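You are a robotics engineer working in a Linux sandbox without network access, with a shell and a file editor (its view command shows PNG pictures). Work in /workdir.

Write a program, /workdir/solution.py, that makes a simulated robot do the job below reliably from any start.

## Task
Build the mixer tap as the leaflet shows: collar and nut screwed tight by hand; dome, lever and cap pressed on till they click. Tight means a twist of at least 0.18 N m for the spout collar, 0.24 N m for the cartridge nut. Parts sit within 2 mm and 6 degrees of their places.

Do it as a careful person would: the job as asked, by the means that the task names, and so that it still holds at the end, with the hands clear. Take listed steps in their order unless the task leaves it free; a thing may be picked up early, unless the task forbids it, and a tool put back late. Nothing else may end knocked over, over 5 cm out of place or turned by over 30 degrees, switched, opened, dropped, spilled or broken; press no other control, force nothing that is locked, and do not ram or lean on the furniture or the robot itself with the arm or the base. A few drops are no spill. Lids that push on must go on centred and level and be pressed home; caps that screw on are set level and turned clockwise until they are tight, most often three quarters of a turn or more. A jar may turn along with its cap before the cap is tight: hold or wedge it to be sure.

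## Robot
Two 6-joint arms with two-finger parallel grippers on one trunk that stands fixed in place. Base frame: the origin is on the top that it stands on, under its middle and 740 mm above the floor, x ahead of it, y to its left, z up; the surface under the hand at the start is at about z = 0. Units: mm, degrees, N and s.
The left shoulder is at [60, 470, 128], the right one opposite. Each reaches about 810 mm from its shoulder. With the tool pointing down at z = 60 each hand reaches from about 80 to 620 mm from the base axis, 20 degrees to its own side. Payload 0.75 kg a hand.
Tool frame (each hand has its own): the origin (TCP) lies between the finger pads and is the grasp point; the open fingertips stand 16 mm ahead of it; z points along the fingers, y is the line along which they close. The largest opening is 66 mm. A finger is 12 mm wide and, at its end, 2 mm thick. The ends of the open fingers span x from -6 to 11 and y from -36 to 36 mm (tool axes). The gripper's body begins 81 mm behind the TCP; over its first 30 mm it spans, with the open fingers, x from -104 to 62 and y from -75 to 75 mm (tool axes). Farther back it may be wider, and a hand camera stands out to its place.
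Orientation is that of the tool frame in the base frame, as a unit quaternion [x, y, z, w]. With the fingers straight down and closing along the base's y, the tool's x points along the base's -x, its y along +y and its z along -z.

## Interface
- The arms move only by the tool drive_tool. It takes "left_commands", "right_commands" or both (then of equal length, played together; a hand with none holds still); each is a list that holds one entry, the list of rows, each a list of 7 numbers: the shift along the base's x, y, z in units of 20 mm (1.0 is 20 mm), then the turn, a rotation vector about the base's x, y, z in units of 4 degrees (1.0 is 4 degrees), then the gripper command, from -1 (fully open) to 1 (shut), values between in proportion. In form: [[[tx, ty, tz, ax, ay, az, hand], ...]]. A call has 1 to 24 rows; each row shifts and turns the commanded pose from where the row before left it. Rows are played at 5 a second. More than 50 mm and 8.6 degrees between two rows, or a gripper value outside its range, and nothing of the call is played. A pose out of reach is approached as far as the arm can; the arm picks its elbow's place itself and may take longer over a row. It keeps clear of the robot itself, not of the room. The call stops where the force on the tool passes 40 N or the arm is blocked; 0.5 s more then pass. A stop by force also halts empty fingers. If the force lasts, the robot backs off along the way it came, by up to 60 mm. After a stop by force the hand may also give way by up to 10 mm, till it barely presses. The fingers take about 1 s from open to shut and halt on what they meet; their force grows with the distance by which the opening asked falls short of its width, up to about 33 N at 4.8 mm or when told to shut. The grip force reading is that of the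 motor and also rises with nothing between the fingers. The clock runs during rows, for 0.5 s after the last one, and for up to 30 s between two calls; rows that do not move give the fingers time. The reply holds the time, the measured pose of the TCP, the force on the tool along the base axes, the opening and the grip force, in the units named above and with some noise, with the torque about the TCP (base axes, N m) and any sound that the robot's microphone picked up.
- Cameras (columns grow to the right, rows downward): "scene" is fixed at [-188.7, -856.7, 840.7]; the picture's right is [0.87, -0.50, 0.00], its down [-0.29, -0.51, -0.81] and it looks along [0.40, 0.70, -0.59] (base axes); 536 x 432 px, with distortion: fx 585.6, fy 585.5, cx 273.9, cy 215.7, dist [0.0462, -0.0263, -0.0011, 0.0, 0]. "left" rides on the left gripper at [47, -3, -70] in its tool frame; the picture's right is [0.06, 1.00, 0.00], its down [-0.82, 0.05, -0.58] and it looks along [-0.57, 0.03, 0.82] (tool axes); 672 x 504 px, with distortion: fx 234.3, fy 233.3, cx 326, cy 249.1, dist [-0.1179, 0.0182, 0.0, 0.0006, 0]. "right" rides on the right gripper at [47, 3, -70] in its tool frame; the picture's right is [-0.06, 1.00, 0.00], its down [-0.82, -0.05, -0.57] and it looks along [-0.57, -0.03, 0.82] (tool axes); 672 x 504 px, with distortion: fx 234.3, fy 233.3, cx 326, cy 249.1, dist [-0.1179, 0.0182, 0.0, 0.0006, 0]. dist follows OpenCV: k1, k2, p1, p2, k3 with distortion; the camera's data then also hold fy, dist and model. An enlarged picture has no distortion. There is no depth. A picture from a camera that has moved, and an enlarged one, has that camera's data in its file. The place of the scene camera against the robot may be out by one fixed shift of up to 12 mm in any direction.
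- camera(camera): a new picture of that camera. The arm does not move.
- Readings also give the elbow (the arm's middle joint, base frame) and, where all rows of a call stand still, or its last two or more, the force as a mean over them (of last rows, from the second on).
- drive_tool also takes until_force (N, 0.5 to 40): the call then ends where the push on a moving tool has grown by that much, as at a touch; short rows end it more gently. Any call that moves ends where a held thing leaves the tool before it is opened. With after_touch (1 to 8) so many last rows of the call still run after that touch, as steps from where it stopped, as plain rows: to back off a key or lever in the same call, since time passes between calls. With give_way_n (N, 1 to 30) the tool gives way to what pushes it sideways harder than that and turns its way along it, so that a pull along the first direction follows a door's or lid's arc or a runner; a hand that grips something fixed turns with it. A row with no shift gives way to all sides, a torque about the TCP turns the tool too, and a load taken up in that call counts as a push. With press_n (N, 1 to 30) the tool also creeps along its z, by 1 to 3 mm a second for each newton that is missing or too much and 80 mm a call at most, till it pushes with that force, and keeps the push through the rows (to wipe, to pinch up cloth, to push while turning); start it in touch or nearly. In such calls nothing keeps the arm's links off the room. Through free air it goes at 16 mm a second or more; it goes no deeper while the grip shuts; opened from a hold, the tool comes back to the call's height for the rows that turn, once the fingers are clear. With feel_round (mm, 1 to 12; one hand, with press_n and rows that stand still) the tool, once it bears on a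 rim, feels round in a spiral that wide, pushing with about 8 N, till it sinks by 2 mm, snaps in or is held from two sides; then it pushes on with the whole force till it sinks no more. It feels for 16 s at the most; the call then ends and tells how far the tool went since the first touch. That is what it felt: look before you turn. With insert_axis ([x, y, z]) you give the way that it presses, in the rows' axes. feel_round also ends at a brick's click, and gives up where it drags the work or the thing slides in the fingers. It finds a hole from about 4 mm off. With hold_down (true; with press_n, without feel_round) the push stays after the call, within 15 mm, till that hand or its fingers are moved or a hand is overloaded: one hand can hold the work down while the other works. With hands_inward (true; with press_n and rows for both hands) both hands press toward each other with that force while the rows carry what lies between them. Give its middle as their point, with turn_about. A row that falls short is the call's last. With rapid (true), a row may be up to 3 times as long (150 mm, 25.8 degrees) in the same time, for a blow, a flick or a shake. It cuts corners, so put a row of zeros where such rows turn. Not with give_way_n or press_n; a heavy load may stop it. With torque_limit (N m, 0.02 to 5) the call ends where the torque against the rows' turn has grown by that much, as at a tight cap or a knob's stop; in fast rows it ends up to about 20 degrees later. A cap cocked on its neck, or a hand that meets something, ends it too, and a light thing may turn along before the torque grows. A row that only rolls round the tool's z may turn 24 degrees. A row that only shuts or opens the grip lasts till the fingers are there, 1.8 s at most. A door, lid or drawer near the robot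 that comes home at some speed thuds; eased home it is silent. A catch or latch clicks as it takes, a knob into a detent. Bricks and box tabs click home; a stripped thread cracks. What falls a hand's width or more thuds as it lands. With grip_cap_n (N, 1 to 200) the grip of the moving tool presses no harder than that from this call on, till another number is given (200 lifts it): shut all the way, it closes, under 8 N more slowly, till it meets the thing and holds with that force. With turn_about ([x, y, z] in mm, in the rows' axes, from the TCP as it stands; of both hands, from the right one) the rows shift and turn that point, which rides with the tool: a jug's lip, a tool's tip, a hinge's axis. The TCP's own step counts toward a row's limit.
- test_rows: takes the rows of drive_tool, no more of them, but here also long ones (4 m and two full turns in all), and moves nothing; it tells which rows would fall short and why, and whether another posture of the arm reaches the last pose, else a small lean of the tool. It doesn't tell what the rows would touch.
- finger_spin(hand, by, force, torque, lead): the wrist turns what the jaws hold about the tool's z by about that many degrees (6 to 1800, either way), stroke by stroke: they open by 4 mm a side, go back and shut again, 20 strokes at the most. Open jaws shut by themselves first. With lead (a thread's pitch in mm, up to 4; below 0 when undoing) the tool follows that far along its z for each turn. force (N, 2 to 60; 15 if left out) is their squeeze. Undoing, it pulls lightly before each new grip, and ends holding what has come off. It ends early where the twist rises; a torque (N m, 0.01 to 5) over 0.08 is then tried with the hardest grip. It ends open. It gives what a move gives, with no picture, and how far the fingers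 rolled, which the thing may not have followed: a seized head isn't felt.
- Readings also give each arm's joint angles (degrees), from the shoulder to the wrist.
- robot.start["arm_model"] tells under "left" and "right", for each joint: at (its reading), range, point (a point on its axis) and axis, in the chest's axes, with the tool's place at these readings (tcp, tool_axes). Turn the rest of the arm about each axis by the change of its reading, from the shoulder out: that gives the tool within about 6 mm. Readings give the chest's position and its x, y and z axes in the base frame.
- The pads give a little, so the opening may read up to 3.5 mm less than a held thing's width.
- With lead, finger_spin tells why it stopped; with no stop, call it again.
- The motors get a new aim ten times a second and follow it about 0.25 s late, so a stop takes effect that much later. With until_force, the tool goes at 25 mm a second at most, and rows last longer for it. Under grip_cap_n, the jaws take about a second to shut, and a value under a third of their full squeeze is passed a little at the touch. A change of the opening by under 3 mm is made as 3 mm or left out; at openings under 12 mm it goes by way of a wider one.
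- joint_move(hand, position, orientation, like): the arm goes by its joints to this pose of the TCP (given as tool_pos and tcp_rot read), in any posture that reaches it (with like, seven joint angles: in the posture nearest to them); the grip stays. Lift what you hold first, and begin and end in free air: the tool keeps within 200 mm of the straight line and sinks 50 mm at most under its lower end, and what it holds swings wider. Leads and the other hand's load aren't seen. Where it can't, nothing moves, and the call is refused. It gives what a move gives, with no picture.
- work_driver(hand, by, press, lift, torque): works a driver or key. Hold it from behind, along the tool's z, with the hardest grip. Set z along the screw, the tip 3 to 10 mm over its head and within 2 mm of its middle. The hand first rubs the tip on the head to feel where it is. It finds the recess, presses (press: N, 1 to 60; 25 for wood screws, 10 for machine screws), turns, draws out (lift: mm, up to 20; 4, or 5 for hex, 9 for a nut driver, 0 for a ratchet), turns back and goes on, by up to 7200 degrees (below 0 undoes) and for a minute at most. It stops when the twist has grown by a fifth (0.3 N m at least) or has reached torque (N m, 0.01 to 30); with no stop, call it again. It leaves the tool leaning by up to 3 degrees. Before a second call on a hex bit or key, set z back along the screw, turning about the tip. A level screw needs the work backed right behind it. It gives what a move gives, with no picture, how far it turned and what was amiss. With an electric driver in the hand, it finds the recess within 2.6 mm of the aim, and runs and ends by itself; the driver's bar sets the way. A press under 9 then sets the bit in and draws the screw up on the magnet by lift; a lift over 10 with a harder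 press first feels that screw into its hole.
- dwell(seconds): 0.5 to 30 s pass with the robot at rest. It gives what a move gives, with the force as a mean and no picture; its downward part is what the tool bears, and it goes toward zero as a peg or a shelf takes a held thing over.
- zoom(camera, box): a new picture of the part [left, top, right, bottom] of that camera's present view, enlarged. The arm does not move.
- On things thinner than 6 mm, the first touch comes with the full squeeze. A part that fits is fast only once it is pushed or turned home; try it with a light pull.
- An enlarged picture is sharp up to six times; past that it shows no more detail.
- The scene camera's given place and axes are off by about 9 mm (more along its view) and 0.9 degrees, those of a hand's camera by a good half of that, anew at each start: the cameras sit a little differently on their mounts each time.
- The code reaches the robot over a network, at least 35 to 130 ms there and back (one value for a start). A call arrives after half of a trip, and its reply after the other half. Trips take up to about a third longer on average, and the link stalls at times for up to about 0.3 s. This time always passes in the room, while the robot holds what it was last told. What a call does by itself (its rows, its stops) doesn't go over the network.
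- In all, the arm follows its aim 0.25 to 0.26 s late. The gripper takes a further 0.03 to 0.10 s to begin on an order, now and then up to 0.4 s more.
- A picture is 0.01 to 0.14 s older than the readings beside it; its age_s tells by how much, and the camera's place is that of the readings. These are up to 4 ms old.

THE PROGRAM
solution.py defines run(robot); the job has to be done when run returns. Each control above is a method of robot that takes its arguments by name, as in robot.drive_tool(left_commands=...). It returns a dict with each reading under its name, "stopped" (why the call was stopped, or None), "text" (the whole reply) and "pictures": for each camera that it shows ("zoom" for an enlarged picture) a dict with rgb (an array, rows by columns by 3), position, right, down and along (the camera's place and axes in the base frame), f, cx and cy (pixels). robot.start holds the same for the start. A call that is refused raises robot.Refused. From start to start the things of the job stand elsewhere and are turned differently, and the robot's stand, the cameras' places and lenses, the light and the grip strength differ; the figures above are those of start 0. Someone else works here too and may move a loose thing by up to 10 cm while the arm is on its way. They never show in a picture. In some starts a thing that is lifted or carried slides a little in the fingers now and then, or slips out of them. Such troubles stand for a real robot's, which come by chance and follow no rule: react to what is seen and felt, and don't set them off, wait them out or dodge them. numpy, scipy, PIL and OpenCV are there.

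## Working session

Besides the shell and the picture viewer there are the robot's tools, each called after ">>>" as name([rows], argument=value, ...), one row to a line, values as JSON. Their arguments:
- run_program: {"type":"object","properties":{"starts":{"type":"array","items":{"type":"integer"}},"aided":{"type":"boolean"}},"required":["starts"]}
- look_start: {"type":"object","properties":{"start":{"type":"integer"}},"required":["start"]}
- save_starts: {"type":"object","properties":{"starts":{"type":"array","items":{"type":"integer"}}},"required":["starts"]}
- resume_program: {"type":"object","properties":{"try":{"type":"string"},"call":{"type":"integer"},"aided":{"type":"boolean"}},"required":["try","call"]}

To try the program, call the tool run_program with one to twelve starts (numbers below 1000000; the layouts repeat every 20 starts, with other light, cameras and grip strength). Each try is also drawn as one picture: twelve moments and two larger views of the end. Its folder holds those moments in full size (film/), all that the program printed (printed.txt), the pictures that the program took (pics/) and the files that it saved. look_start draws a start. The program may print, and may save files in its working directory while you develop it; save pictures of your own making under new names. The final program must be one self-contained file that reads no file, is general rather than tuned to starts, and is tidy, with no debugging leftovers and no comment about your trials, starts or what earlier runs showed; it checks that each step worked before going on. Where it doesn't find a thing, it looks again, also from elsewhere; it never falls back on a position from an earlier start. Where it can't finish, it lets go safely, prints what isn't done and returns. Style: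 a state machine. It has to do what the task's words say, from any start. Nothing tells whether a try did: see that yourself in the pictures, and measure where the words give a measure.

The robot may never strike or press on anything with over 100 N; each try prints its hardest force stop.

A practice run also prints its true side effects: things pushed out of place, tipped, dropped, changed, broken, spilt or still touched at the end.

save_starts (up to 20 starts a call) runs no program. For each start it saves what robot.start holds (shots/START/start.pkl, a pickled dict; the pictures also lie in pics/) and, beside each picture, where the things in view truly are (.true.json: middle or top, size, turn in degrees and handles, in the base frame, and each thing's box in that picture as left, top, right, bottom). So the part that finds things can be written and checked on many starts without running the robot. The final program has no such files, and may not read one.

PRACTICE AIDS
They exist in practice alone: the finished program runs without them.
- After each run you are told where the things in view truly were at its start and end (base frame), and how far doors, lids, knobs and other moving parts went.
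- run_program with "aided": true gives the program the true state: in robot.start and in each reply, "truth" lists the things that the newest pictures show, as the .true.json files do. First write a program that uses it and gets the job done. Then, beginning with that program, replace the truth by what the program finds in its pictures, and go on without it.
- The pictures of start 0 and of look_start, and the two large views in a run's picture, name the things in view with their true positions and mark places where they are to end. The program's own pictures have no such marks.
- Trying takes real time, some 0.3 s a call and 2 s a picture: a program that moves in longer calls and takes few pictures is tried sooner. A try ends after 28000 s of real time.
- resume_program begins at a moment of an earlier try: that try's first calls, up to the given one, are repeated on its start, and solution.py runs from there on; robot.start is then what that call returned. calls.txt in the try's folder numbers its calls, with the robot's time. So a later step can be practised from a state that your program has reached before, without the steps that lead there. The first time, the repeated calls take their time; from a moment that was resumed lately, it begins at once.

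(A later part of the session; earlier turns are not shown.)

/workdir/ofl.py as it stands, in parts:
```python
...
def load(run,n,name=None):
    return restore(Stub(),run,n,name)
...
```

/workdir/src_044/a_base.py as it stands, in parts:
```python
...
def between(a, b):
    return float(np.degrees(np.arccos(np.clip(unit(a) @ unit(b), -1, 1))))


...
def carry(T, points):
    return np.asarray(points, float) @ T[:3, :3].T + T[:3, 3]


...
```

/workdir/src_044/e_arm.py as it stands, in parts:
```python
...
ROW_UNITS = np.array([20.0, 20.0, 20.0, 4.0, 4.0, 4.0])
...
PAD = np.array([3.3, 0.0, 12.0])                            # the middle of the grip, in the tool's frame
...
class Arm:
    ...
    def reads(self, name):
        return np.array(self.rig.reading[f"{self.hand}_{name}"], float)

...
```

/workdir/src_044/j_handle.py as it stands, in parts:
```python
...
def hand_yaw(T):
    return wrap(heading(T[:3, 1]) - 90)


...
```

View /workdir/v/m.png

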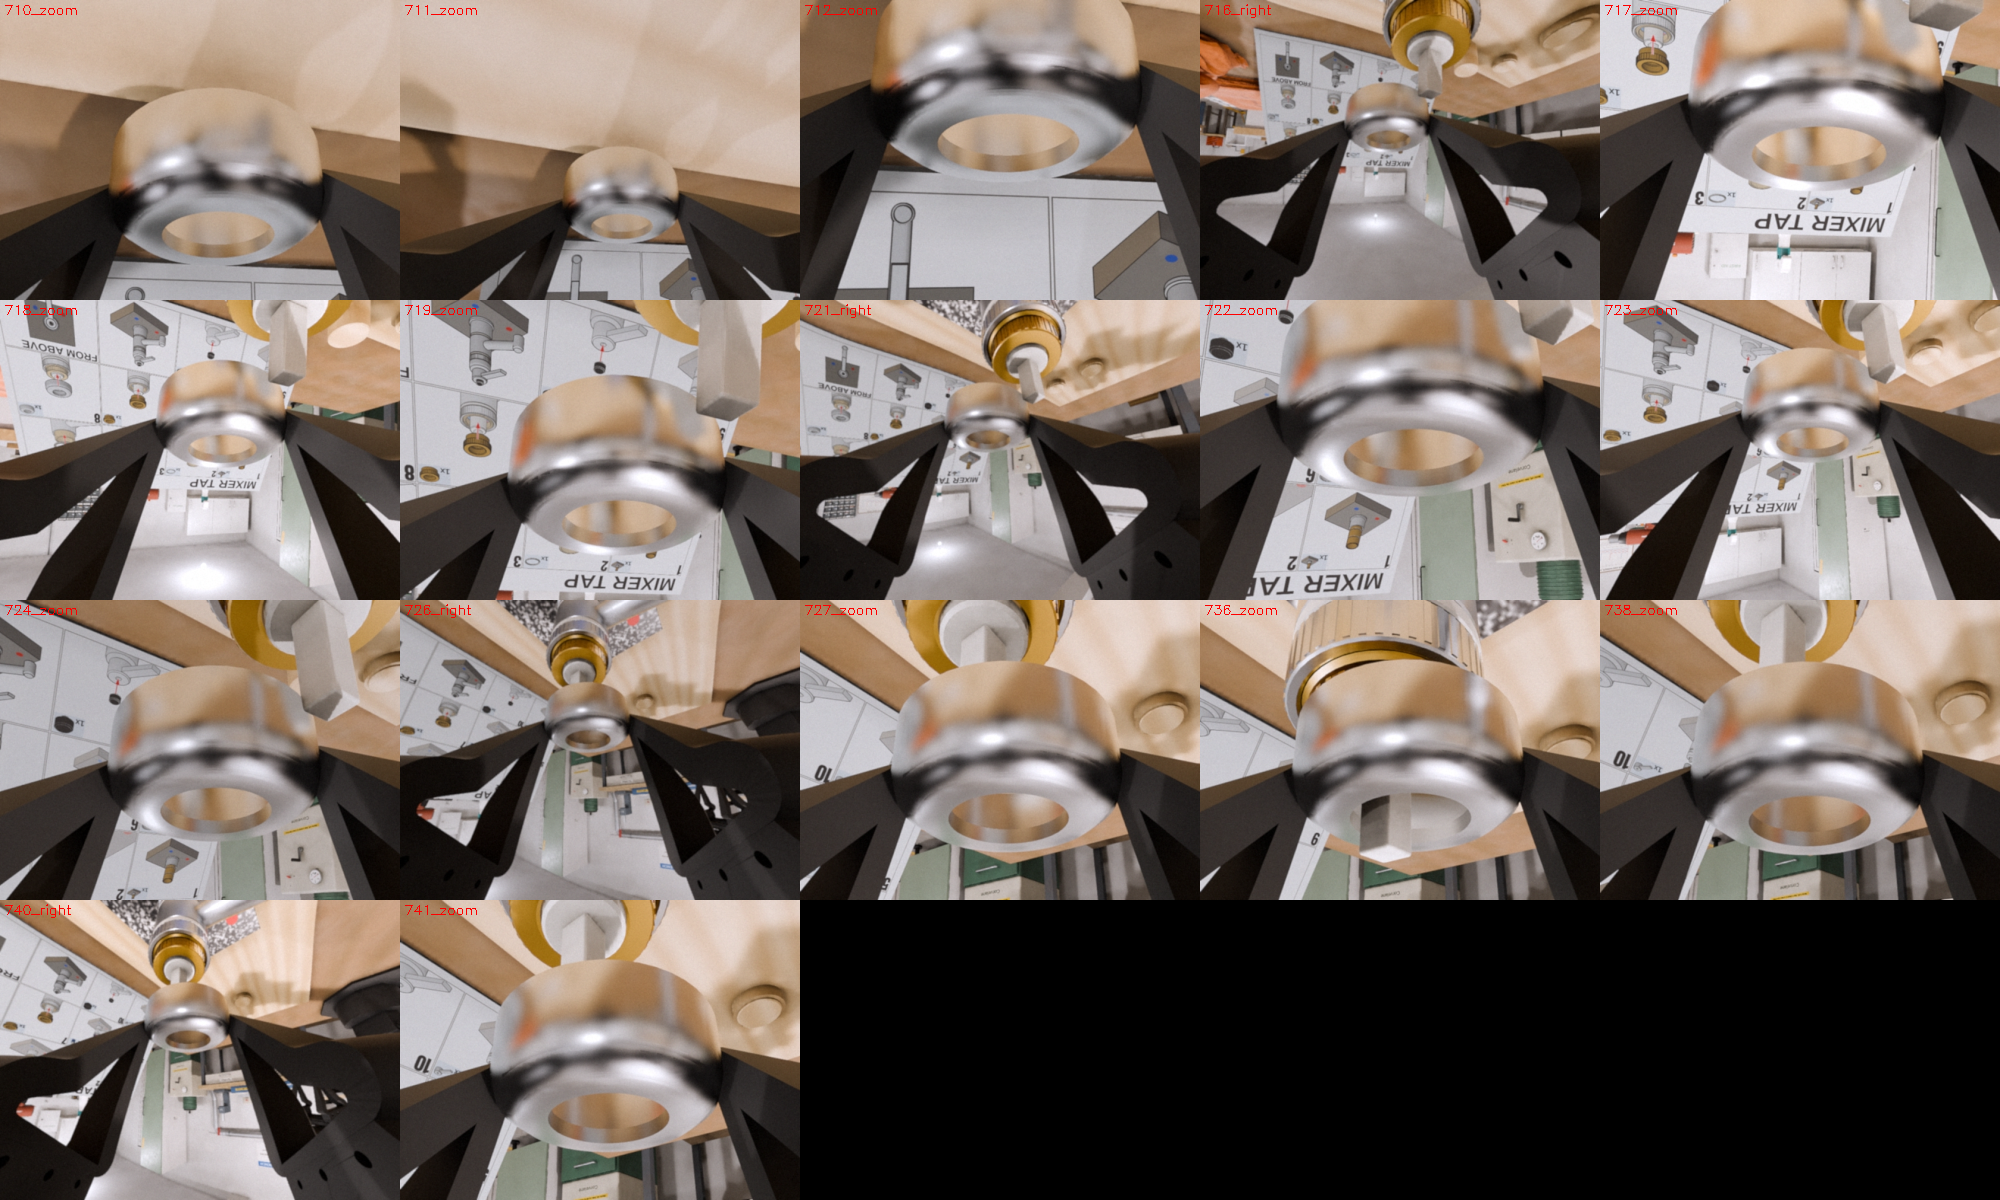

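```bash
cd /workdir && for r in 045_start1007 045_start367 043_start347; do echo == $r; python - <<E
import re
st=None
for l in open('runs/$r/log.txt'):
    if l.startswith('STATE'): st=l.split(' call')[0][6:]+' '+l.split('call')[1].split()[0]
    m=re.search(r'tap moved \[\s*(\S+)\s+(\S+?)\s*\] (\S+)',l)
    if m:
        x,y,a=map(float,m.groups())
        if abs(x)+abs(y)>1.5 or abs(a)>0.7: print(st,x,y,a)
E
done; cat src/l_screw.py
```

```text
== 045_start1007
inspect nut right 636 -1.46 -1.93 -0.15
== 045_start367
screw nut right 482 -0.78 -1.2 -0.02
inspect nut right 578 -2.83 -3.91 -0.66
== 043_start347
inspect collar right 287 -0.58 -1.01 0.21
screw nut right 441 -0.3 -1.58 0.14
inspect nut right 543 -3.7 -6.6 0.14
bring lever right 619 -0.55 -1.34 0.05
bring lever right 715 -3.04 -3.42 -1.7


# ---------------------------------------------------------------- turning and pressing parts on the tap

STROKE_LEAN = 22.0
THREAD = 3 * 360.0
FIRM_TWIST = 0.47       # N m as read, of which about 0.08 is the wrist's own friction
BAR_GRIP = np.array([-122.0, 0.0, 54.0])     # on the spout, beyond the lever's end


def holds(arm, part):
    """Whether the shut jaws stand as wide as this part."""
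    return arm.jaws == 0 and abs(arm.reads("opening") - part.width + 1.2) < 3.5


def withdraw(arm):
    """Draws the hand back along its fingers, upward or toward its shoulder, till it is clear of everything."""
    start, solids, points = arm.tool, arm.rig.obstacles(), np.vstack([hand_points(arm.jaws), hand_points(0)])
    homeward = unit(unit(arm.shoulder - start[:3, 3]) + 0.4 * Z)
    for way in (unit(upward(start) - start[:3, 2]), -start[:3, 2], upward(start), homeward):
        poses = [shifted(start, back * way) for back in range(10, 121, 10)]
        rooms = [clearance(carry(T, points), solids) for T in poses]
        count = next((k + 1 for k, room in enumerate(rooms) if room > 16), len(rooms))
        if all(arm.posture(T) is not None for T in poses[:count]):
            arm.glide(poses[count - 1], 10, rest=3)
            return
    arm.nudge(25 * (homeward - start[:3, 2]), rows=5, rest=3)


class Winder:
    """Turns a part that sits on the tap about the tap's axis, stroke by stroke.

    It learns as it goes by how much the hand misses its aim there (the arm's bias), and how to bend
    a stroke so that it does not drag the tap away from its place (drift).
    """

    def __init__(self, arm, part):
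        self.arm, self.part, self.height = arm, part, part.T[2, 3]
        self.ahead = bearing(arm, np.zeros(3))
        self.start, self.angle, self.drift = arm.tool, 0.0, np.zeros(3)
        self.half = self.widest_swing()

    def widest_swing(self):
        return next((half for half in range(58, 22, -4)
                     if all(self.arm.stretch(self.arm.posture(self.hold(side * half))) < REACH - 14 for side in (-1, 1))), 22)

    def hold(self, swing):
        """The tool's pose on the part, swung aside from the line from the shoulder."""
        return grasp_pose(self.part.at(self.height), self.part.grip, self.ahead + swing, STROKE_LEAN)

    @property
    def swing(self):
        return wrap(hand_yaw(self.arm.tool) - self.ahead)

    def reach(self):
        """Brings the open hand down round the part."""
        arm, tool = self.arm, self.hold(0)
        if size(carry(arm.tool, PAD) - carry(tool, PAD)) < 8:
            arm.set_jaws(self.part.opening)
            arm.glide(self.hold(self.swing), 10, rest=0)
            return
        park(arm.other)
        arm.jaws = self.part.opening
        arm.travel(arm.posture(raised(tool, approach_height(self.part, self.part.T, tool) + 5)), rest=3)
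        follow_tap(arm.rig, arm.picture())
        arm.glide(tool, 6, rest=0)

    def regrip(self, swing):
        """Opens, swings round and closes squarely, since a grip off the middle drags the tap along.

        Tells how far the tap has turned since it was last seen.
        """
        arm, start = self.arm, self.swing
        arm.jaws = self.part.opening
        swings = start + (swing - start) * eased(abs(swing - start) / 9.2)
        arm.follow(arm.postures(shifted(self.hold(angle), arm.bias) for angle in swings), rest=1, wait=1)
        arm.bias = np.clip(arm.bias + 0.6 * (carry(self.hold(swing), PAD) - carry(arm.tool, PAD)), -4.5, 4.5)
        change = follow_tap(arm.rig, arm.picture())
        if abs(self.angle) > 1.5 * self.half:
            home = arm.rig.solids["board"][0].T[:3, 3] * [1, 1, 0]
            self.drift = np.clip(0.9 * self.drift + 0.8 * change[:3, 3] + 0.04 * home, -4, 4)
        for attempt in range(8):
            miss = (carry(self.hold(swing), PAD) - carry(arm.tool, PAD)) * ([1, 1, 0.7] if attempt < 2 else [0, 0, 0.7])
            say('   regrip', round(swing), miss, 'bias', arm.bias, 'home', arm.rig.solids['board'][0].T[:2, 3])
            if size(miss[:2]) < 1.7 and abs(miss[2]) < 1.4:
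                break
            arm.nudge(miss)
        arm.set_jaws(0)
        say('   closed', carry(arm.tool, PAD), arm.reads('contact_force'), arm.reads('opening'))
        if not holds(arm, self.part):
            raise Setback("it is not between the fingers")
        self.start, self.angle, self.half = arm.tool, 0.0, self.widest_swing()
        return -heading(change[:3, 0])

    def turn_to(self, angle, push=0.0, rest=0):
        """Turns the hand to an angle from where it took its grip; gives the torque against a clockwise turn."""
        arm, part, before = self.arm, self.part, hand_yaw(self.arm.tool)
        angles = self.angle + (angle - self.angle) * eased(abs(angle - self.angle) / 9.2)
        postures = arm.postures(shifted(turned(self.start, one * Z, np.zeros(3)), arm.bias - self.drift * one / (2 * self.half))
                                for one in angles)
        try:
            arm.follow(postures, rest, [push] * len(postures))
        finally:
            done, self.angle = wrap(hand_yaw(arm.tool) - before), angle
            part.T, part.wound = pose(R=rot(done * Z)) @ part.T, part.wound - done
            say('   turned', round(done, 1), 'wound', round(part.wound), carry(arm.tool, PAD), 'F', arm.reads('contact_force'), 'M', arm.reads('wrist_torque'))
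        return float(arm.reads("wrist_torque")[2])

    def tighten(self, stroke):
        """Turns on by small steps, bearing down so that the tap stays put; tells whether the part is tight.

        It is tight where the twist rises steeply at the thread's end, or stays well over what is asked.
        """
        twists = [0.0] * 10
        self.turn_to(0, 7.0)
        while self.angle > -stroke:
            twists.append(self.turn_to(self.angle - (6 if twists[-1] < 0.22 else 2.3), 15.0, 1))
            tight = twists[-1] > FIRM_TWIST and twists[-2] > 0.3 or np.sort(twists[-10:])[1] > self.part.twist + 0.1
            if tight:
                break
        self.arm.follow([self.arm.q], rest=1)
        return tight

    def screw(self):
        """Runs the part down its thread in long strokes, and tightens it by feel."""
        part, half = self.part, min(self.half, 34)
        while part.wound < THREAD - 45:
            stroke = min(2 * self.half, THREAD - 30 - part.wound)
            self.regrip(stroke / 2)
            twist = self.turn_to(-stroke, 4.0 * (part.wound < 60))
            self.height = part.T[2, 3] = part.rest + (part.seat - part.rest) * part.wound / THREAD
            if twist > 0.3:
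                break
        self.regrip(half)
        for _ in range(8):
            if self.tighten(2 * half) or self.regrip(half) < -5:
                return
        raise Setback("it does not get tight")

    def feel_pins(self, angles):
        """Turns through these angles with a light push; tells whether the pins are in, and then centres their play."""
        for angle in angles:
            way, twist = np.sign(angle - self.angle), self.turn_to(angle, 6.0, 1)
            sunk = carry(self.start, PAD)[2] - carry(self.arm.tool, PAD)[2]
            if abs(twist) > 0.35 or sunk > 0.65 * (self.part.rest - self.part.seat):
                self.turn_to(angle + way * (-8 if abs(twist) > 0.35 else 2), 0.0, 1)
                return True
        return False

    def key(self):
        """Turns the cartridge to its angle and to and fro there, or else all round, till its pins drop in."""
        part, stroke, amiss = self.part, None, None
        while stroke is None or stroke != amiss:
            amiss = wrap(part.turn - heading(part.T[:3, 0]))
            stroke = np.clip(amiss, -2 * self.half + 24, 2 * self.half - 24)
            self.regrip(-stroke / 2)
            self.turn_to(stroke)
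        if self.feel_pins(stroke + np.array([0, 0, 3, -3, 6, -6, 9, -9, 12, -12])):
            return
        for _ in range(int(180 / (self.half - 8)) + 1):
            self.regrip(self.half - 4)
            if self.feel_pins(np.arange(0, 8 - 2 * self.half, -5)):
                return
        raise Setback("its pins do not find their holes")


def press_home(arm, part, most):
    """Presses on a part's top with the fingertips, harder and harder, till it clicks or bears the most force."""
    rig, R = arm.rig, hand_axes(bearing(arm, np.zeros(3)), 25)
    touching = pose((part.rest + part.shape.high) * Z - R @ FINGERTIP, R)
    arm.jaws = part.tip_gap
    arm.travel(arm.posture(raised(touching, 20)), rest=0)
    arm.come_down(raised(touching, 1.5), FINGERTIP, 1.0)
    q, snaps, forces = arm.posture(raised(touching, -1), arm.q), rig.snaps, [0, 10, 16, *range(22, most + 1, 5)]
    try:
        for force, harder in zip(forces, forces[1:]):
            arm.follow([q] * 3, 1, np.linspace(force, harder, 4)[1:], FINGERTIP)
            say('   thumb', harder, carry(arm.tool, FINGERTIP), 'F', arm.reads('contact_force'), arm.reads('opening'))
            if rig.snaps > snaps:
                break
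        arm.follow([q] * 3, 0, np.linspace(harder, 0, 4)[1:], FINGERTIP)
    except Stopped:
        pass
    arm.glide(raised(touching, 25), 6, rest=0)


def straighten(arm, spout):
    """Takes the spout by its bar and swings it to the front."""
    tools = [pose(carry(T, BAR_GRIP) - R @ PAD, R) for T in (spout.T, spout.at(spout.seat, 0))
             for R in [hand_axes(heading(T[:3, 0]), 15)]]
    park(arm.other)
    arm.jaws = 45
    arm.travel(arm.posture(raised(tools[0], 35)), rest=0)
    arm.come_down(tools[0], PAD, 2.0, drop=25, tries=1)
    arm.set_jaws(0)
    for _ in range(6):
        miss = (carry(tools[1], PAD) - carry(arm.tool, PAD)) * Y
        say('   straighten', miss, arm.reads('contact_force'), arm.reads('opening'))
        if size(miss) < 1.0:
            break
        arm.nudge(np.clip(miss, -6, 6), rows=3)
    arm.set_jaws(45)
    arm.glide(raised(arm.tool, 35), 8, rest=0)
```

```bash
cd /workdir && for r in 043_start347 045_start367; do n=$(grep -n "STATE inspect nut" runs/$r/log.txt | head -1 | cut -d: -f1); sed -n "$((n-26)),$((n+3))p" runs/$r/log.txt | cut -c1-170; echo; done
```

```text
   turned -116.4 wound 1045 [  1.76   0.94 172.65] F [-3.1 -6.9 -0.4] M [0.4  0.01 0.08]
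   tap moved [-0.3  -1.58] 0.14 tilt [0.33 0.14] dz 0.12
   regrip 34 [-0.35 -2.89 -0.23] bias [-1.47 -4.5   1.03] home [-2.59 -6.96]
   regrip 34 [-1.   -1.31  1.62] bias [-1.47 -4.5   1.03] home [-2.59 -6.96]
   regrip 34 [-0.   -0.    2.98] bias [-1.47 -4.5   1.03] home [-2.59 -6.96]
   regrip 34 [0.   0.   3.32] bias [-1.47 -4.5   1.03] home [-2.59 -6.96]
   regrip 34 [0.  0.  1.5] bias [-1.47 -4.5   1.03] home [-2.59 -6.96]
   regrip 34 [ 0.    0.   -0.07] bias [-1.47 -4.5   1.03] home [-2.59 -6.96]
   closed [  0.12  -0.16 173.16] [1.3 2.9 0.3] 40.0
   turned 0.2 wound 1044 [ -0.02   0.08 172.88] F [-5.  -8.2  8.9] M [-0.01 -0.12 -0.02]
   turned -6.3 wound 1051 [  0.12   0.01 172.86] F [ 0.2 -2.  14.7] M [-0.07  0.24  0.09]
   turned -5.7 wound 1056 [  0.19  -0.   172.84] F [-0.1 -2.2 14.3] M [-0.16  0.14  0.11]
   turned -6.2 wound 1063 [  0.28   0.14 172.74] F [-1.  -1.9 15.1] M [-0.14  0.17  0.08]
   turned -6.2 wound 1069 [  0.41   0.05 172.46] F [ 1.6 -0.9 14. ] M [-0.09  0.16  0.08]
   turned -5.8 wound 1075 [  0.47   0.07 172.33] F [ 0.9 -0.8 12.6] M [-0.05  0.11  0.06]
   turned -5.5 wound 1080 [  0.48   0.21 172.29] F [ 1.  -0.2 14.1] M [-0.19  0.1   0.05]
   turned -6.4 wound 1086 [  0.28   0.09 172.29] F [-4.  -7.4 14.9] M [ 0.05 -0.01  0.11]
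   turned -4.8 wound 1091 [  0.43   0.24 172.1 ] F [-3.  -6.1 15.9] M [0.03 0.   0.24]
   turned -2.1 wound 1093 [  0.76   0.19 171.81] F [-3.7 -7.8 14.1] M [ 0.   -0.06  0.35]
   turned -1.6 wound 1095 [  0.83   0.37 171.6 ] F [-0.6 -5.6 15.5] M [-0.06 -0.08  0.41]
   turned -2.5 wound 1097 [  0.73   0.33 171.13] F [-1.8 -4.4 15.1] M [ 0.03 -0.06  0.38]
   turned -2.5 wound 1100 [  0.53   0.24 170.52] F [-0.9 -4.9 14.6] M [-0.03 -0.05  0.37]
   turned -2.9 wound 1103 [  0.69   0.35 169.74] F [-2.1 -6.2 14.1] M [ 0.01 -0.06  0.25]
   turned -2.7 wound 1106 [  0.87   0.33 169.11] F [-1.9 -5.8 14.2] M [0.03 0.02 0.2 ]
   turned -5.8 wound 1111 [  1.22   0.41 168.77] F [-2.6 -6.3 14. ] M [0.2  0.18 0.34]
   turned -1.1 wound 1113 [  0.84   0.28 168.85] F [-0.7 -4.6 13.1] M [0.22 0.18 0.59]
STATE inspect nut right call 543 t 983.2 real 1554
   tap moved [-3.7 -6.6] 0.14 tilt [0.08 0.03] dz 0.3
   on tap nut 0.61 117 [-0.51 -0.45  0.2  -0.14 -1.57  0.01]
   part [ -0.51  -0.45 153.5 ] tilt 1.6 yaw 0.0 truth d [ 0.8  0.4 -0.5] tilt 0 yaw 168.0 open 65.7

   regrip 58 [-1.06 -0.7   0.32] bias [-1.78 -4.5  -1.14] home [-1.44 -1.31]
   closed [  0.11   0.84 173.04] [-1.7 -1.4 -0.5] 39.8
   turned -116.2 wound 930 [  2.49   0.56 172.62] F [-1.8 -5.2  0.1] M [0.38 0.06 0.12]
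   tap moved [-0.78 -1.2 ] -0.02 tilt [0.12 0.06] dz 0.15
   regrip 58 [ 0.48 -1.98 -0.67] bias [-1.96 -4.5  -1.72] home [-2.22 -2.51]
   regrip 58 [-1.4   0.19  0.96] bias [-1.96 -4.5  -1.72] home [-2.22 -2.51]
   closed [  0.4   -0.03 171.09] [0.6 0.6 3. ] 40.0
   turned -116.1 wound 1046 [  1.13  -0.97 170.74] F [-0.6 -2.6  0.1] M [0.35 0.07 0.09]
   tap moved [-0.12  0.21] 0.22 tilt [0.24 0.15] dz 0.23
   regrip 34 [-0.83 -3.02 -0.04] bias [-2.54 -4.5  -1.75] home [-2.34 -2.32]
   regrip 34 [ 0.   -1.97  2.11] bias [-2.54 -4.5  -1.75] home [-2.34 -2.32]
   regrip 34 [-0.   -0.    3.36] bias [-2.54 -4.5  -1.75] home [-2.34 -2.32]
   regrip 34 [0.   0.   3.55] bias [-2.54 -4.5  -1.75] home [-2.34 -2.32]
   regrip 34 [0.  0.  0.9] bias [-2.54 -4.5  -1.75] home [-2.34 -2.32]
   closed [  0.37  -1.58 173.65] [-0.7 -0.3  0.3] 40.0
   turned -0.0 wound 1046 [  0.22  -1.43 173.44] F [-2.1 -4.8  8.8] M [0.07 0.23 0.02]
   turned -5.9 wound 1052 [  0.15  -1.43 173.31] F [ 2.9  2.6 13.9] M [-0.03  0.29  0.07]
   turned -5.9 wound 1058 [  0.05  -1.26 173.25] F [ 0.5 -0.3 12.1] M [0.04 0.08 0.05]
   turned -6.0 wound 1064 [ -0.02  -1.18 173.18] F [ 1.9  2.8 13.8] M [-0.04  0.25  0.04]
   turned -6.4 wound 1070 [ -0.07  -1.06 173.18] F [ 2.3  1.8 13.3] M [0.   0.22 0.08]
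   turned -5.5 wound 1076 [ -0.16  -1.1  173.13] F [ 0.6 -2.2  9.2] M [0.19 0.03 0.12]
   turned -5.1 wound 1081 [ -0.17  -1.18 172.87] F [2.5 0.5 8.4] M [0.24 0.06 0.36]
   turned -2.4 wound 1083 [ -0.3   -0.86 172.23] F [-3.3 -7.4 14.6] M [ 0.04 -0.04  0.19]
   turned -5.9 wound 1089 [ -0.22  -1.13 170.84] F [-1.9 -4.7 13.6] M [0.15 0.06 0.29]
   turned -1.5 wound 1090 [ -0.14  -0.97 170.69] F [-1.7 -4.8 13.7] M [0.09 0.05 0.43]
   turned -2.0 wound 1092 [ -0.07  -0.8  170.61] F [-0.6 -3.1 13.9] M [0.13 0.08 0.49]
STATE inspect nut right call 578 t 1061.2 real 1624
   tap moved [-2.83 -3.91] -0.66 tilt [ 0.22 -0.04] dz 0.13
   on tap nut 0.6 116 [-0.45 -0.96  0.1  -0.08 -0.32  0.01]
   part [ -0.45  -0.96 153.4 ] tilt 0.3 yaw 0.0 truth d [ 0.5  0.9 -0.4] tilt 0 yaw -170.0 open 65.8
```

```bash
cd /workdir && cat src/e_arm.py
```

```text
# ---------------------------------------------------------------- one arm

ROW_UNITS = np.array([20.0, 20.0, 20.0, 4.0, 4.0, 4.0])
STIFFNESS = np.array([1.07, 4.5, 5.4, 1.0, 1.8, 0.2])       # N m a degree
DROOP = np.array([0.0, 0.217, 0.25, 1.0, 1.54, 0.0])        # degrees for each N m of the arm's own weight
FRICTION = np.array([0.18, 0.62, 0.30, 0.08, 0.20, 0.17])   # degrees that a moving joint trails by
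SAG = np.array([0.0, -0.1, 0.17, 0.0, 0.0, 0.0])            # degrees beyond what the arm's weight explains
PAD = np.array([3.3, 0.0, 12.0])                            # the middle of the grip, in the tool's frame
DETOURS = [(14, (0, 0)), (6, (0, 0)), (6, (5, 0)), (6, (-5, 0)), (6, (0, 5)), (6, (0, -5)), (1.5, (0, 0))]
WORK_PLACE = np.array([370.0, -30.0, 0.0])                  # in the base frame: where to look first


class Rig:
    """The robot with its newest readings, and the things round it."""

    def __init__(self, robot):
        self.robot, self.start, self.reading = robot, robot.start, robot.start
        self.parts = leaflet_parts()
        self.slab = Slab()
        self.snaps = 0
        self.solids = {"table": [box([-900, -900, -100], [900, 900, 0])]}
        self.arms = [Arm(self, "left"), Arm(self, "right")]

    def call(self, name, **arguments):
        try:
            reply = getattr(self.robot, name)(**arguments)
        except self.robot.Refused as refusal:
            raise Setback(f"{name} was refused: {refusal}")
        if "left_tool_pos" in reply:
            self.reading = reply
        self.snaps += "snap" in reply["text"]
        return reply

    def note(self, part, T):
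        """Records where a part is, or with None that this isn't known."""
        part.T = T
        self.solids[part.name] = [] if T is None else part.solids()

    def tap_solids(self):
        names = ["slab", "column"] + [part.name for part in self.parts if part.mounted]
        return [solid for name in names for solid in self.solids[name]]

    def tap_moved(self, change):
        """Keeps the frame on the tap: change takes the old coordinates to the new ones."""
        fixed = {"slab", "column"} | {part.name for part in self.parts if part.mounted}
        for arm in self.arms:
            arm.base = change @ arm.base
        for name in set(self.solids) - fixed:
            self.solids[name] = [solid.placed(change) for solid in self.solids[name]]
        for part in self.parts:
            if part.T is not None and not part.mounted:
                part.T = change @ part.T

    @contextmanager
    def wary_of(self, *solids):
        """Keeps the hands for a while out of room where there may be things that have not been seen."""
        self.solids["unseen"] = list(solids)
        try:
            yield
        finally:
            del self.solids["unseen"]

    def obstacles(self, skip=()):
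        return [solid for name, solids in self.solids.items() if name not in skip for solid in solids]


def eased(count):
    """Shares of a way, one a row, that start and end gently."""
    return (1 - np.cos(np.linspace(0, np.pi, max(2, int(np.ceil(1.4 * count)) + 1) + 1)[1:])) / 2


class Arm:
    """Moves a hand to true poses: it knows the errors of its readings, and how its joints give."""

    def __init__(self, rig, hand):
        self.rig, self.hand, self.chain = rig, hand, Chain(rig.start, hand)
        self.given_mount = inverse(self.chain.tool(self.q)) @ camera_pose(rig.start["pictures"][hand])
        self.mount, self.offsets, self.base = self.given_mount, np.zeros(6), pose(-WORK_PLACE)
        self.sightings, self.white = [], 0.0
        self.aim, self.sure_of_aim = self.chain.tool(self.q), False
        self.way, self.bias = np.zeros(6), np.zeros(3)
        self.jaws = OPEN
        self.cargo = np.zeros((0, 3))
        self.held = None

    # what the arm knows of itself

    def reads(self, name):
        return np.array(self.rig.reading[f"{self.hand}_{name}"], float)

    @property
    def other(self):
        return next(arm for arm in self.rig.arms if arm is not self)

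    @property
    def q(self):
        q = self.reads("joint angles")[JOINTS]
        T, slopes = self.chain.slopes(q)
        return q + solve(slopes[:3], self.reads("tool_pos") - T[:3, 3], 3.0)

    @property
    def tool(self):
        return self.tool_at(self.q)

    @property
    def force(self):
        return self.base[:3, :3] @ self.reads("contact_force")

    @property
    def shoulder(self):
        return carry(self.base, self.chain.points[1])

    def tool_at(self, q):
        return self.base @ self.chain.tool(q + self.offsets)

    def slopes(self, q, point=np.zeros(3)):
        slopes = self.chain.slopes(q + self.offsets, point)[1]
        return np.vstack([self.base[:3, :3] @ slopes[:3], self.base[:3, :3] @ slopes[3:]])

    def posture(self, T, near=None):
        """The joint angles for a true pose; None unless the arm reaches it with ease."""
        T = inverse(self.base) @ T
        slack = 0 if near is None else 7
        if not 220 < self.chain.stretch(T) < REACH - 2 + slack:
            return None
        if near is None:
            near = np.array([-heading(T[:3, 3] - 200 * T[:3, 2] - self.chain.points[1]), 15, 80, 0, 60, 0])
        q = self.chain.joints(T, near + self.offsets)
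        if q is None:
            return None
        q = wrap(q + [0, 0, 0, 180, -2 * q[4], 180] if q[4] < 0 else q) - self.offsets
        inside = (q > self.chain.limits[:, 0] + 6).all() and (q < self.chain.limits[:, 1] - 6).all()
        at_ease = q[4] > 18 - slack and abs(q[3]) < 115 + slack and self.stretch(q) < REACH + 5 + slack
        return q if inside and at_ease else None

    def stretch(self, q):
        return np.inf if q is None else self.chain.stretch(self.chain.tool(q))

    def calibrate(self):
        """Fits the joints' offsets, the arm's stand and the camera's mount to the slab's sightings."""
        def parts(x):
            return x[:6], moved(pose(-WORK_PLACE), x[6:12]), moved(self.given_mount, x[12:])

        def misses(x):
            offsets, base, mount = parts(x)
            errors = [base @ self.chain.tool(q + offsets) @ mount @ inverse(seen) for q, seen in self.sightings]
            return np.ravel([np.r_[carry(E, SLAB_TOP * Z) - SLAB_TOP * Z, 4 * rotvec(E[:3, :3])] for E in errors]) / 0.2

        spread = np.array([2, 2, 2, 3, 3, 3, 200, 200, 5, 0.5, 0.5, 30, 8, 8, 8, 0.5, 0.5, 0.5])
        x = descend(misses, 1 / spread, (np.inf, np.inf, 10, 4, 4))
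        self.offsets, self.base, self.mount = parts(x)
        return np.median(np.abs(misses(x))) * 0.2

    def solids(self):
        """The room that this arm takes up."""
        T, points, _ = self.chain.frames(self.q + self.offsets)
        points = carry(self.base, points)
        hand = HAND_BODY + [box([-28, -60, -81], [32, 60, -30]), box([-15, -48, -30], [22, 48, 18])]
        return ([solid.placed(self.base @ T) for solid in hand]
                + [rod(45, points[a], points[b]) for a, b in ((0, 1), (1, 2), (2, 4))])

    def outline(self, q, opening=None):
        """Points on the hand, on what it carries and on the forearm."""
        T, points, _ = self.chain.frames(q + self.offsets)
        forearm = points[2] + np.outer(np.linspace(0, 1, 6), points[4] - points[2])
        hand = np.vstack([hand_points(self.jaws if opening is None else opening), self.cargo])
        return carry(self.base, np.vstack([carry(T, hand)] + [forearm + 30 * d for d in (X, -X, Y, -Y, -Z)]))

    # moving

    def take_command(self):
        """Sets the commanded pose to a known one, in free air."""
        inward = unit(self.chain.points[1] - self.reads("tool_pos")) * [1, 1, 0]
        overreach = max(0, self.stretch(self.q) - REACH + 20)
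        place, turn = self.reads("tool_pos") + 12 * Z + overreach * inward, self.reads("tcp_rot")
        self.sure_of_aim = True
        self.rig.call("joint_move", hand=self.hand, position=place.tolist(), orientation=turn.tolist(),
                      like=self.reads("joint angles").tolist())
        self.aim = pose(place, quaternion_matrix(turn))

    def give(self, q, point, force):
        """How far each joint yields when a point of the tool exerts a force."""
        return np.degrees(self.slopes(q, point)[:3]).T @ force / 1000 / STIFFNESS

    def command(self, q):
        """The joint angles to ask for, so that the joints come to rest at q."""
        return q - self.chain.weight(q) * DROOP + SAG + FRICTION * self.way

    def lose_aim(self):
        """Takes the commanded pose from the readings, after a call that has changed it."""
        self.way = np.zeros(6)
        self.aim, self.sure_of_aim = self.chain.tool(self.command(self.q)), False

    def play(self, steps):
        """Plays changes of the commanded pose, one a row. After a stop that pose is only roughly known."""
        grip = 1 - 2 * self.jaws / OPEN
        rows = [[*(step / ROW_UNITS).tolist(), grip] for step in steps]
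        for step in steps:
            self.aim = moved(self.aim, step)
        for first in range(0, len(rows), 24):
            reply = self.rig.call("drive_tool", **{self.hand + "_commands": [rows[first:first + 24]]})
            if reply["stopped"]:
                self.lose_aim()
                raise Stopped(f"the {self.hand} arm stopped: {reply['stopped']}")

    def send(self, commands, rest=0, wait=0):
        """Plays commanded joint angles, one a row, with still rows before and after."""
        steps, aim = [np.zeros(6)] * wait, self.aim
        for command in commands:
            step = gap(self.chain.tool(command), aim)
            pieces = int(max(size(step[:3]) / 48, size(step[3:]) / 8.4)) + 1
            steps, aim = steps + [step / pieces] * pieces, moved(aim, step)
        self.play(steps + [np.zeros(6)] * rest)

    def nudge(self, shift, rows=2, rest=1):
        """Shifts the commanded pose without turning it, which the arm follows most closely."""
        step = np.r_[self.base[:3, :3].T @ shift, 0, 0, 0] / rows
        self.play([step] * rows + [np.zeros(6)] * rest)

    def follow(self, postures, rest=2, pushes=None, point=PAD, wait=0):
        """Goes through these joint angles, one a row, making up for sag and friction.

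        pushes holds, for each row, the force with which a point of the tool is to press down.
        """
        before, commands = self.q, []
        for q, push in zip(postures, np.zeros(len(postures)) if pushes is None else pushes):
            give = self.give(q, point, -push * Z)
            self.way = np.where(np.abs(give) > 0.02, np.sign(give), self.way)
            self.way, before = np.where(np.abs(q - before) > 0.004, np.sign(q - before), self.way), q
            commands.append(self.command(q) + give)
        self.send(commands, rest, wait)

    def postures(self, poses):
        """The joint angles for each of a run of poses that begins where the tool is."""
        found = [self.q]
        for T in poses:
            found.append(self.posture(T, found[-1]))
            if found[-1] is None:
                raise Setback(f"the {self.hand} arm can't reach along its way")
        return found[1:]

    def glide(self, goal, step=8.0, rest=2):
        """Goes straight to a pose, by about step mm a row."""
        start = self.tool
        way = gap(goal, start)
        shares = eased(max(size(way[:3]), 4 * size(way[3:])) / step)
        self.follow(self.postures(moved(start, share * way) for share in shares), rest)

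    def _lifted(self, q, height):
        """A posture this much higher, drawn in toward the shoulder as far as needed."""
        T = raised(self.tool_at(q), height)
        inward = unit((self.shoulder - T[:3, 3]) * [1, 1, 0])
        postures = (self.posture(shifted(T, back * inward), q) for back in range(0, int(height) + 1, 15))
        return next((found for found in postures if found is not None), None)

    def _leg(self, a, b, step):
        """The joint angles between two postures: along a straight way if the arm can keep to one."""
        way = gap(self.tool_at(b), self.tool_at(a))
        shares = eased(max(size(way[:3]), 5 * size(way[3:]), 4 * np.abs(b - a).max()) / step)
        plain = [a + share * (b - a) for share in shares]
        straight = [self.posture(moved(self.tool_at(a), share * way), q) for share, q in zip(shares, plain)]
        return straight if all(p is not None and np.abs(p - q).max() < 25 for p, q in zip(straight, plain)) else plain

    def route(self, goal, margin=14.0, swings=(0, 0)):
        """The legs of a way to a posture that keeps clear of everything; None if there is none.

        The way rises from its start and sinks to its end, swung aside there by swings about the shoulder.
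        """
        solids, ends = self.rig.obstacles() + self.other.solids(), (self.q, goal)
        tight = np.array([[solid.distance(points).min() - 2.5 for solid in solids] for points in map(self.outline, ends)])
        places = np.array([self.tool_at(q)[:3, 3] for q in ends])

        def is_clear(a, b):
            for q in self._leg(a, b, 16):
                away = np.linalg.norm((self.tool_at(q)[:3, 3] - places)[:, :2], axis=1, keepdims=True)
                points, needs = self.outline(q), np.minimum((tight + away / 6).min(0), margin)
                if any(solid.distance(points).min() < need for solid, need in zip(solids, needs)):
                    return False
            return True

        for level in (-np.inf, places[:, 2].max(), 130, 180, 230, 280, 330):
            corners = [self._lifted(q + swing * np.eye(6)[0], level - z) if level > z + 5 else q
                       for q, z, swing in zip(ends, places[:, 2], swings)]
            if all(corner is not None for corner in corners):
                corners = [ends[0], *corners, goal]
                legs = [(a, b) for a, b in zip(corners, corners[1:]) if a is not b]
                if all(is_clear(a, b) for a, b in legs):
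                    return legs
        return None

    def travel(self, goal, step=34.0, rest=2):
        if not self.sure_of_aim:
            self.take_command()
        legs = None if goal is None else next(filter(None, (self.route(goal, *how) for how in DETOURS)), None)
        if legs is None:
            raise Setback(f"the {self.hand} arm finds no free way")
        self.follow([q for a, b in legs for q in self._leg(a, b, step)], rest)

    def come_down(self, goal, point, within, drop=12.0, tries=5, up=Z):
        """Brings a point of the tool down onto its place in shrinking steps, so that no joint turns back.

        It may miss by within along the arm, and by twice that to the side, where the arm gives easily.
        """
        place = carry(goal, point)
        q = self.posture(goal, self.q)
        if q is None:
            raise Setback(f"the {self.hand} arm can't reach its place")
        slopes = self.slopes(q, point)
        side = unit(slopes[:3, 0] - slopes[:3, 0] @ up * up)
        side *= np.sign(np.linalg.solve(slopes, np.r_[-up, 0, 0, 0])[0] + 1e-9)
        self.glide(shifted(goal, (drop + 5) * up - 4 * side), 6, rest=0)
        self.glide(shifted(goal, (drop - 2) * up - 2.5 * side), 6, rest=1)
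        load = self.force @ up
        for attempt in range(tries):
            miss = place - carry(self.tool, point)
            if attempt:
                self.nudge(miss + (drop + 12) * up - 8 * side, rest=0)
                self.nudge(-14 * up + 5.5 * side, rows=3)
                miss = place - carry(self.tool, point)
            for _ in range(7):
                if miss @ up > -0.8:
                    break
                if self.force @ up > load + 12:
                    return False
                share = 0.6 if miss @ up < -4 else 0.9
                self.nudge(miss - (1 - share) * (miss @ up * up + max(0, miss @ side) * side))
                miss = place - carry(self.tool, point)
                say('        miss', miss, 'side', round(miss @ side, 2), self.force)
            if size(miss - miss @ up * up - miss @ side * side / 2) < within and abs(miss @ up) < 2:
                return True
        return False

    def wiggle(self, point):
        """Rolls the wrist to and fro while a point of the tool bears on something; tells whether it slid down."""
        height = carry(self.tool, point)[2]
        for angle in (3.5, 7):
            self.play([np.r_[0, 0, 0, share * angle * self.aim[:3, 2]] for share in (0.5, 0.5, -1, -0.5, -0.5, 1, 0)])
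            say('        wiggle', carry(self.tool, point), self.reads('contact_force'))
            if carry(self.tool, point)[2] < height - 1:
                return True
        return False

    def feel_round(self, width):
        """Lets the hand feel round in a spiral for the way in, with a light push straight down."""
        down = self.base[:3, :3].T @ -Z
        self.rig.call("drive_tool", **{self.hand + "_commands": [[[0, 0, 0, 0, 0, 0, 1]] * 2]},
                      press_n=5, feel_round=width, insert_axis=down.tolist())
        self.lose_aim()

    def sink(self, point, goal, force=3.0, within=np.inf):
        """Lowers a point of the tool to a place, keeping it right above it, or till it bears with about that force.

        Where it sticks more than within above the place, it is eased on with a twist.
        """
        load, lead = self.force[2], 0.0
        while lead < 30:
            miss = goal - carry(self.tool, point)
            if miss[2] > -0.8:
                break
            step, aside = np.clip(-miss[2] / 2, 3.0, 8.0), miss * [1, 1, 0]
            self.nudge(0.7 * aside * (size(aside) > 1) - step * Z)
            left, push = carry(self.tool, point)[2] - goal[2], self.force[2] - load
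            gain = -miss[2] - left
            lead = max(0, lead + step - gain)
            say('        sink', carry(self.tool, point), round(lead, 1), self.reads('contact_force'))
            if lead > 4 and push > (force if gain < 0.7 else 2 * force + 1) and (left < within or not self.wiggle(point)):
                break

    def hold(self, part, T):
        """Records where a part is in the hand."""
        self.held = inverse(self.tool) @ T
        self.cargo = carry(self.held, part.shape.skin)

    def let_go(self, opening):
        self.held, self.cargo = None, np.zeros((0, 3))
        self.set_jaws(opening)

    def set_jaws(self, opening, rest=2):
        self.jaws = opening
        self.send([], rest)

    # seeing

    def _view(self, picture):
        q = self.chain.joints(camera_pose(picture) @ inverse(self.given_mount), self.q)
        view = View(picture, self.tool_at(q) @ self.mount)
        view.q, view.arm, view.screens = q, self, self.other.solids()
        view.free = clear_of_fingers(view, self.tool_at(q), float(self.reads("opening")), 1.0)
        return view

    def picture(self):
        return self._view(self.rig.call("camera", camera=self.hand)["pictures"][self.hand])

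    def close_up(self, points):
        """An enlarged picture of these points."""
        lens = View(self.rig.start["pictures"][self.hand], self.tool @ self.mount)
        pixels, full = lens.pixels(points), np.array(lens.free.shape[::-1])
        extent = full * np.clip(((pixels.max(0) - pixels.min(0)) / full).max(), 1 / 6, 1)
        corner = np.clip((pixels.max(0) + pixels.min(0) - extent) / 2, 0, full - extent)
        frame = np.r_[corner, corner + extent].astype(int).tolist()
        return self._view(self.rig.call("zoom", camera=self.hand, box=frame)["pictures"]["zoom"])

    def facing(self, target, distance, yaw, lean, roll=0.0, aside=12.0):
        """The tool's pose that has a target in clear view, just past the fingertips."""
        R = hand_axes(yaw, lean) @ rot(roll * Z)
        return pose(target - R @ (self.mount[:3, 3] + distance * rot(-aside * Y) @ Z), R)
```

```bash
cd /workdir && export OMP_NUM_THREADS=1 OPENBLAS_NUM_THREADS=1 && cat > t74.py <<'E'
from ofl import *
import sys
run,n=sys.argv[1],int(sys.argv[2])
job,state=load(run,n); rig=job.rig; arm=job.arm
log=pickle.load(open(f'runs/{run}/log.pkl','rb'))
for i in range(n-int(sys.argv[3]),n+int(sys.argv[4])):
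    name,kw,r=log[i]
    if 'left_tool_pos' not in r: continue
    rig.reading=r; T=arm.tool
    rows=kw.get(arm.hand+'_commands',[[]])[0]
    tot=(np.sum(rows,0)[:6]*ROW_UNITS) if rows else ''
    print(i,name,len(rows),tot,'pad',carry(T,PAD),'yaw',round(hand_yaw(T),1),'lean',round(between(T[:3,2],-Z),1),'F',arm.reads('contact_force'),'M',arm.reads('wrist_torque'),arm.reads('opening'),arm.reads('grasp_force'))
E
python t74.py 043_start347 543 14 3; python t74.py 045_start367 578 10 3
```

```text
529 drive_tool 3 [-0.64 -0.1  -0.33 -0.18  0.26 -5.99] pad [  0.41   0.05 172.46] yaw 66.3 lean 21.3 F [ 1.6 -0.9 14. ] M [-0.09  0.16  0.08] 39.9 32.4
530 drive_tool 3 [-0.64 -0.07 -0.32 -0.19  0.26 -5.99] pad [  0.47   0.07 172.33] yaw 60.5 lean 21.1 F [ 0.9 -0.8 12.6] M [-0.05  0.11  0.06] 39.9 32.7
531 drive_tool 3 [-0.63 -0.03 -0.31 -0.19  0.26 -5.98] pad [  0.48   0.21 172.29] yaw 55.0 lean 21.1 F [ 1.  -0.2 14.1] M [-0.19  0.1   0.05] 39.9 33.4
532 drive_tool 3 [ 0.43  1.57 -8.73 -1.08  0.82 -5.98] pad [  0.28   0.09 172.29] yaw 48.6 lean 21.1 F [-4.  -7.4 14.9] M [ 0.05 -0.01  0.11] 39.9 32.2
533 drive_tool 3 [-0.61  0.03 -0.27 -0.25  0.2  -5.99] pad [  0.43   0.24 172.1 ] yaw 43.8 lean 21.3 F [-3.  -6.1 15.9] M [0.03 0.   0.24] 39.9 32.7
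534 drive_tool 3 [-0.23  0.02 -0.1  -0.1   0.08 -2.29] pad [  0.76   0.19 171.81] yaw 41.7 lean 21.0 F [-3.7 -7.8 14.1] M [ 0.   -0.06  0.35] 39.9 32.8
535 drive_tool 3 [-0.22  0.02 -0.09 -0.1   0.08 -2.29] pad [  0.83   0.37 171.6 ] yaw 40.1 lean 21.4 F [-0.6 -5.6 15.5] M [-0.06 -0.08  0.41] 39.9 32.5
536 drive_tool 3 [-0.22  0.03 -0.09 -0.1   0.08 -2.29] pad [  0.73   0.33 171.13] yaw 37.7 lean 21.4 F [-1.8 -4.4 15.1] M [ 0.03 -0.06  0.38] 40.0 33.2
537 drive_tool 3 [-0.21  0.03 -0.08 -0.1   0.08 -2.29] pad [  0.53   0.24 170.52] yaw 35.1 lean 21.3 F [-0.9 -4.9 14.6] M [-0.03 -0.05  0.37] 40.1 33.1
538 drive_tool 3 [-0.21  0.04 -0.08 -0.1   0.07 -2.29] pad [  0.69   0.35 169.74] yaw 32.2 lean 20.9 F [-2.1 -6.2 14.1] M [ 0.01 -0.06  0.25] 40.1 33.6
539 drive_tool 3 [-0.2   0.04 -0.07 -0.1   0.07 -2.29] pad [  0.87   0.33 169.11] yaw 29.5 lean 20.9 F [-1.9 -5.8 14.2] M [0.03 0.02 0.2 ] 40.1 33.2
540 drive_tool 3 [-0.5   0.12 -0.17 -0.26  0.19 -5.96] pad [  1.22   0.41 168.77] yaw 23.6 lean 20.8 F [-2.6 -6.3 14. ] M [0.2  0.18 0.34] 39.8 32.2
541 drive_tool 3 [-0.18  0.05 -0.05 -0.1   0.07 -2.28] pad [  0.84   0.28 168.85] yaw 22.5 lean 21.0 F [-0.7 -4.6 13.1] M [0.22 0.18 0.59] 39.7 31.9
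542 drive_tool 2 [ 7.64  8.53 19.51  1.72 -2.16  2.24] pad [  3.84   6.66 169.06] yaw 21.9 lean 20.7 F [ -6.1 -12.5  -0.1] M [0.5  0.09 0.24] 39.7 32.8
543 drive_tool 2 [0. 0. 0. 0. 0. 0.] pad [  0.91  12.53 169.55] yaw 22.5 lean 21.4 F [-0.3 -3.1  0.1] M [ 0.05 -0.04  0.01] 56.6 0.1
544 drive_tool 13 [-11.21   6.38  59.54   0.37  -0.17   0.79] pad [ -8.57  17.77 227.39] yaw 22.4 lean 21.6 F [-3.4 -5.1 -2.7] M [ 0.08 -0.09  0.01] 56.6 0.0
545 drive_tool 2 [0. 0. 0. 0. 0. 0.] pad [ -9.66  18.57 227.12] yaw 22.7 lean 21.7 F [-2.1 -3.3 -2.4] M [0.1 0.  0. ] 65.7 0.0
568 drive_tool 3 [-0.76 -0.04 -0.32 -0.16  0.25 -5.99] pad [  0.05  -1.26 173.25] yaw 79.2 lean 21.1 F [ 0.5 -0.3 12.1] M [0.04 0.08 0.05] 40.0 32.6
569 drive_tool 3 [-0.77  0.01 -0.32 -0.16  0.25 -5.99] pad [ -0.02  -1.18 173.18] yaw 73.2 lean 21.0 F [ 1.9  2.8 13.8] M [-0.04  0.25  0.04] 40.0 32.6
570 drive_tool 3 [-0.77  0.06 -0.32 -0.17  0.26 -5.99] pad [ -0.07  -1.06 173.18] yaw 66.8 lean 21.4 F [ 2.3  1.8 13.3] M [0.   0.22 0.08] 40.0 33.0
571 drive_tool 3 [-0.76  0.11 -0.31 -0.18  0.26 -5.99] pad [ -0.16  -1.1  173.13] yaw 61.2 lean 21.3 F [ 0.6 -2.2  9.2] M [0.19 0.03 0.12] 40.0 32.8
572 drive_tool 3 [-0.75  0.16 -0.3  -0.18  0.26 -5.98] pad [ -0.17  -1.18 172.87] yaw 56.2 lean 21.4 F [2.5 0.5 8.4] M [0.24 0.06 0.36] 40.0 33.0
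573 drive_tool 3 [ 0.78  1.65 -8.45 -0.94  0.68 -2.28] pad [ -0.3   -0.86 172.23] yaw 53.8 lean 21.3 F [-3.3 -7.4 14.6] M [ 0.04 -0.04  0.19] 40.0 32.6
574 drive_tool 3 [-0.72  0.22 -0.27 -0.23  0.2  -6.  ] pad [ -0.22  -1.13 170.84] yaw 47.9 lean 20.9 F [-1.9 -4.7 13.6] M [0.15 0.06 0.29] 39.8 31.1
575 drive_tool 3 [-0.27  0.1  -0.1  -0.09  0.08 -2.3 ] pad [ -0.14  -0.97 170.69] yaw 46.4 lean 20.9 F [-1.7 -4.8 13.7] M [0.09 0.05 0.43] 39.8 31.7
576 drive_tool 3 [-0.27  0.1  -0.09 -0.09  0.08 -2.3 ] pad [ -0.07  -0.8  170.61] yaw 44.4 lean 21.1 F [-0.6 -3.1 13.9] M [0.13 0.08 0.49] 39.8 31.6
577 drive_tool 2 [ 7.29  7.96 23.53  1.58 -2.99  2.37] pad [  2.64   2.9  170.67] yaw 44.4 lean 20.2 F [-7.5 -9.6 -0.1] M [0.3  0.1  0.12] 39.8 32.2
578 drive_tool 2 [0. 0. 0. 0. 0. 0.] pad [  3.76   5.88 172.93] yaw 44.4 lean 21.1 F [-1.8 -4.3 -0.9] M [ 0.09 -0.02  0.04] 56.8 0.0
579 drive_tool 13 [-6.59 -0.97 60.98 -0.35 -0.19  0.8 ] pad [ -3.46   6.41 233.61] yaw 44.5 lean 21.3 F [-2.9 -4.7 -3. ] M [ 0.07 -0.07  0.02] 56.8 0.1
580 drive_tool 2 [0. 0. 0. 0. 0. 0.] pad [ -3.94   6.47 234.4 ] yaw 44.7 lean 21.2 F [-3.6 -4.2 -3.3] M [ 0.06 -0.07  0.  ] 65.8 0.2
```

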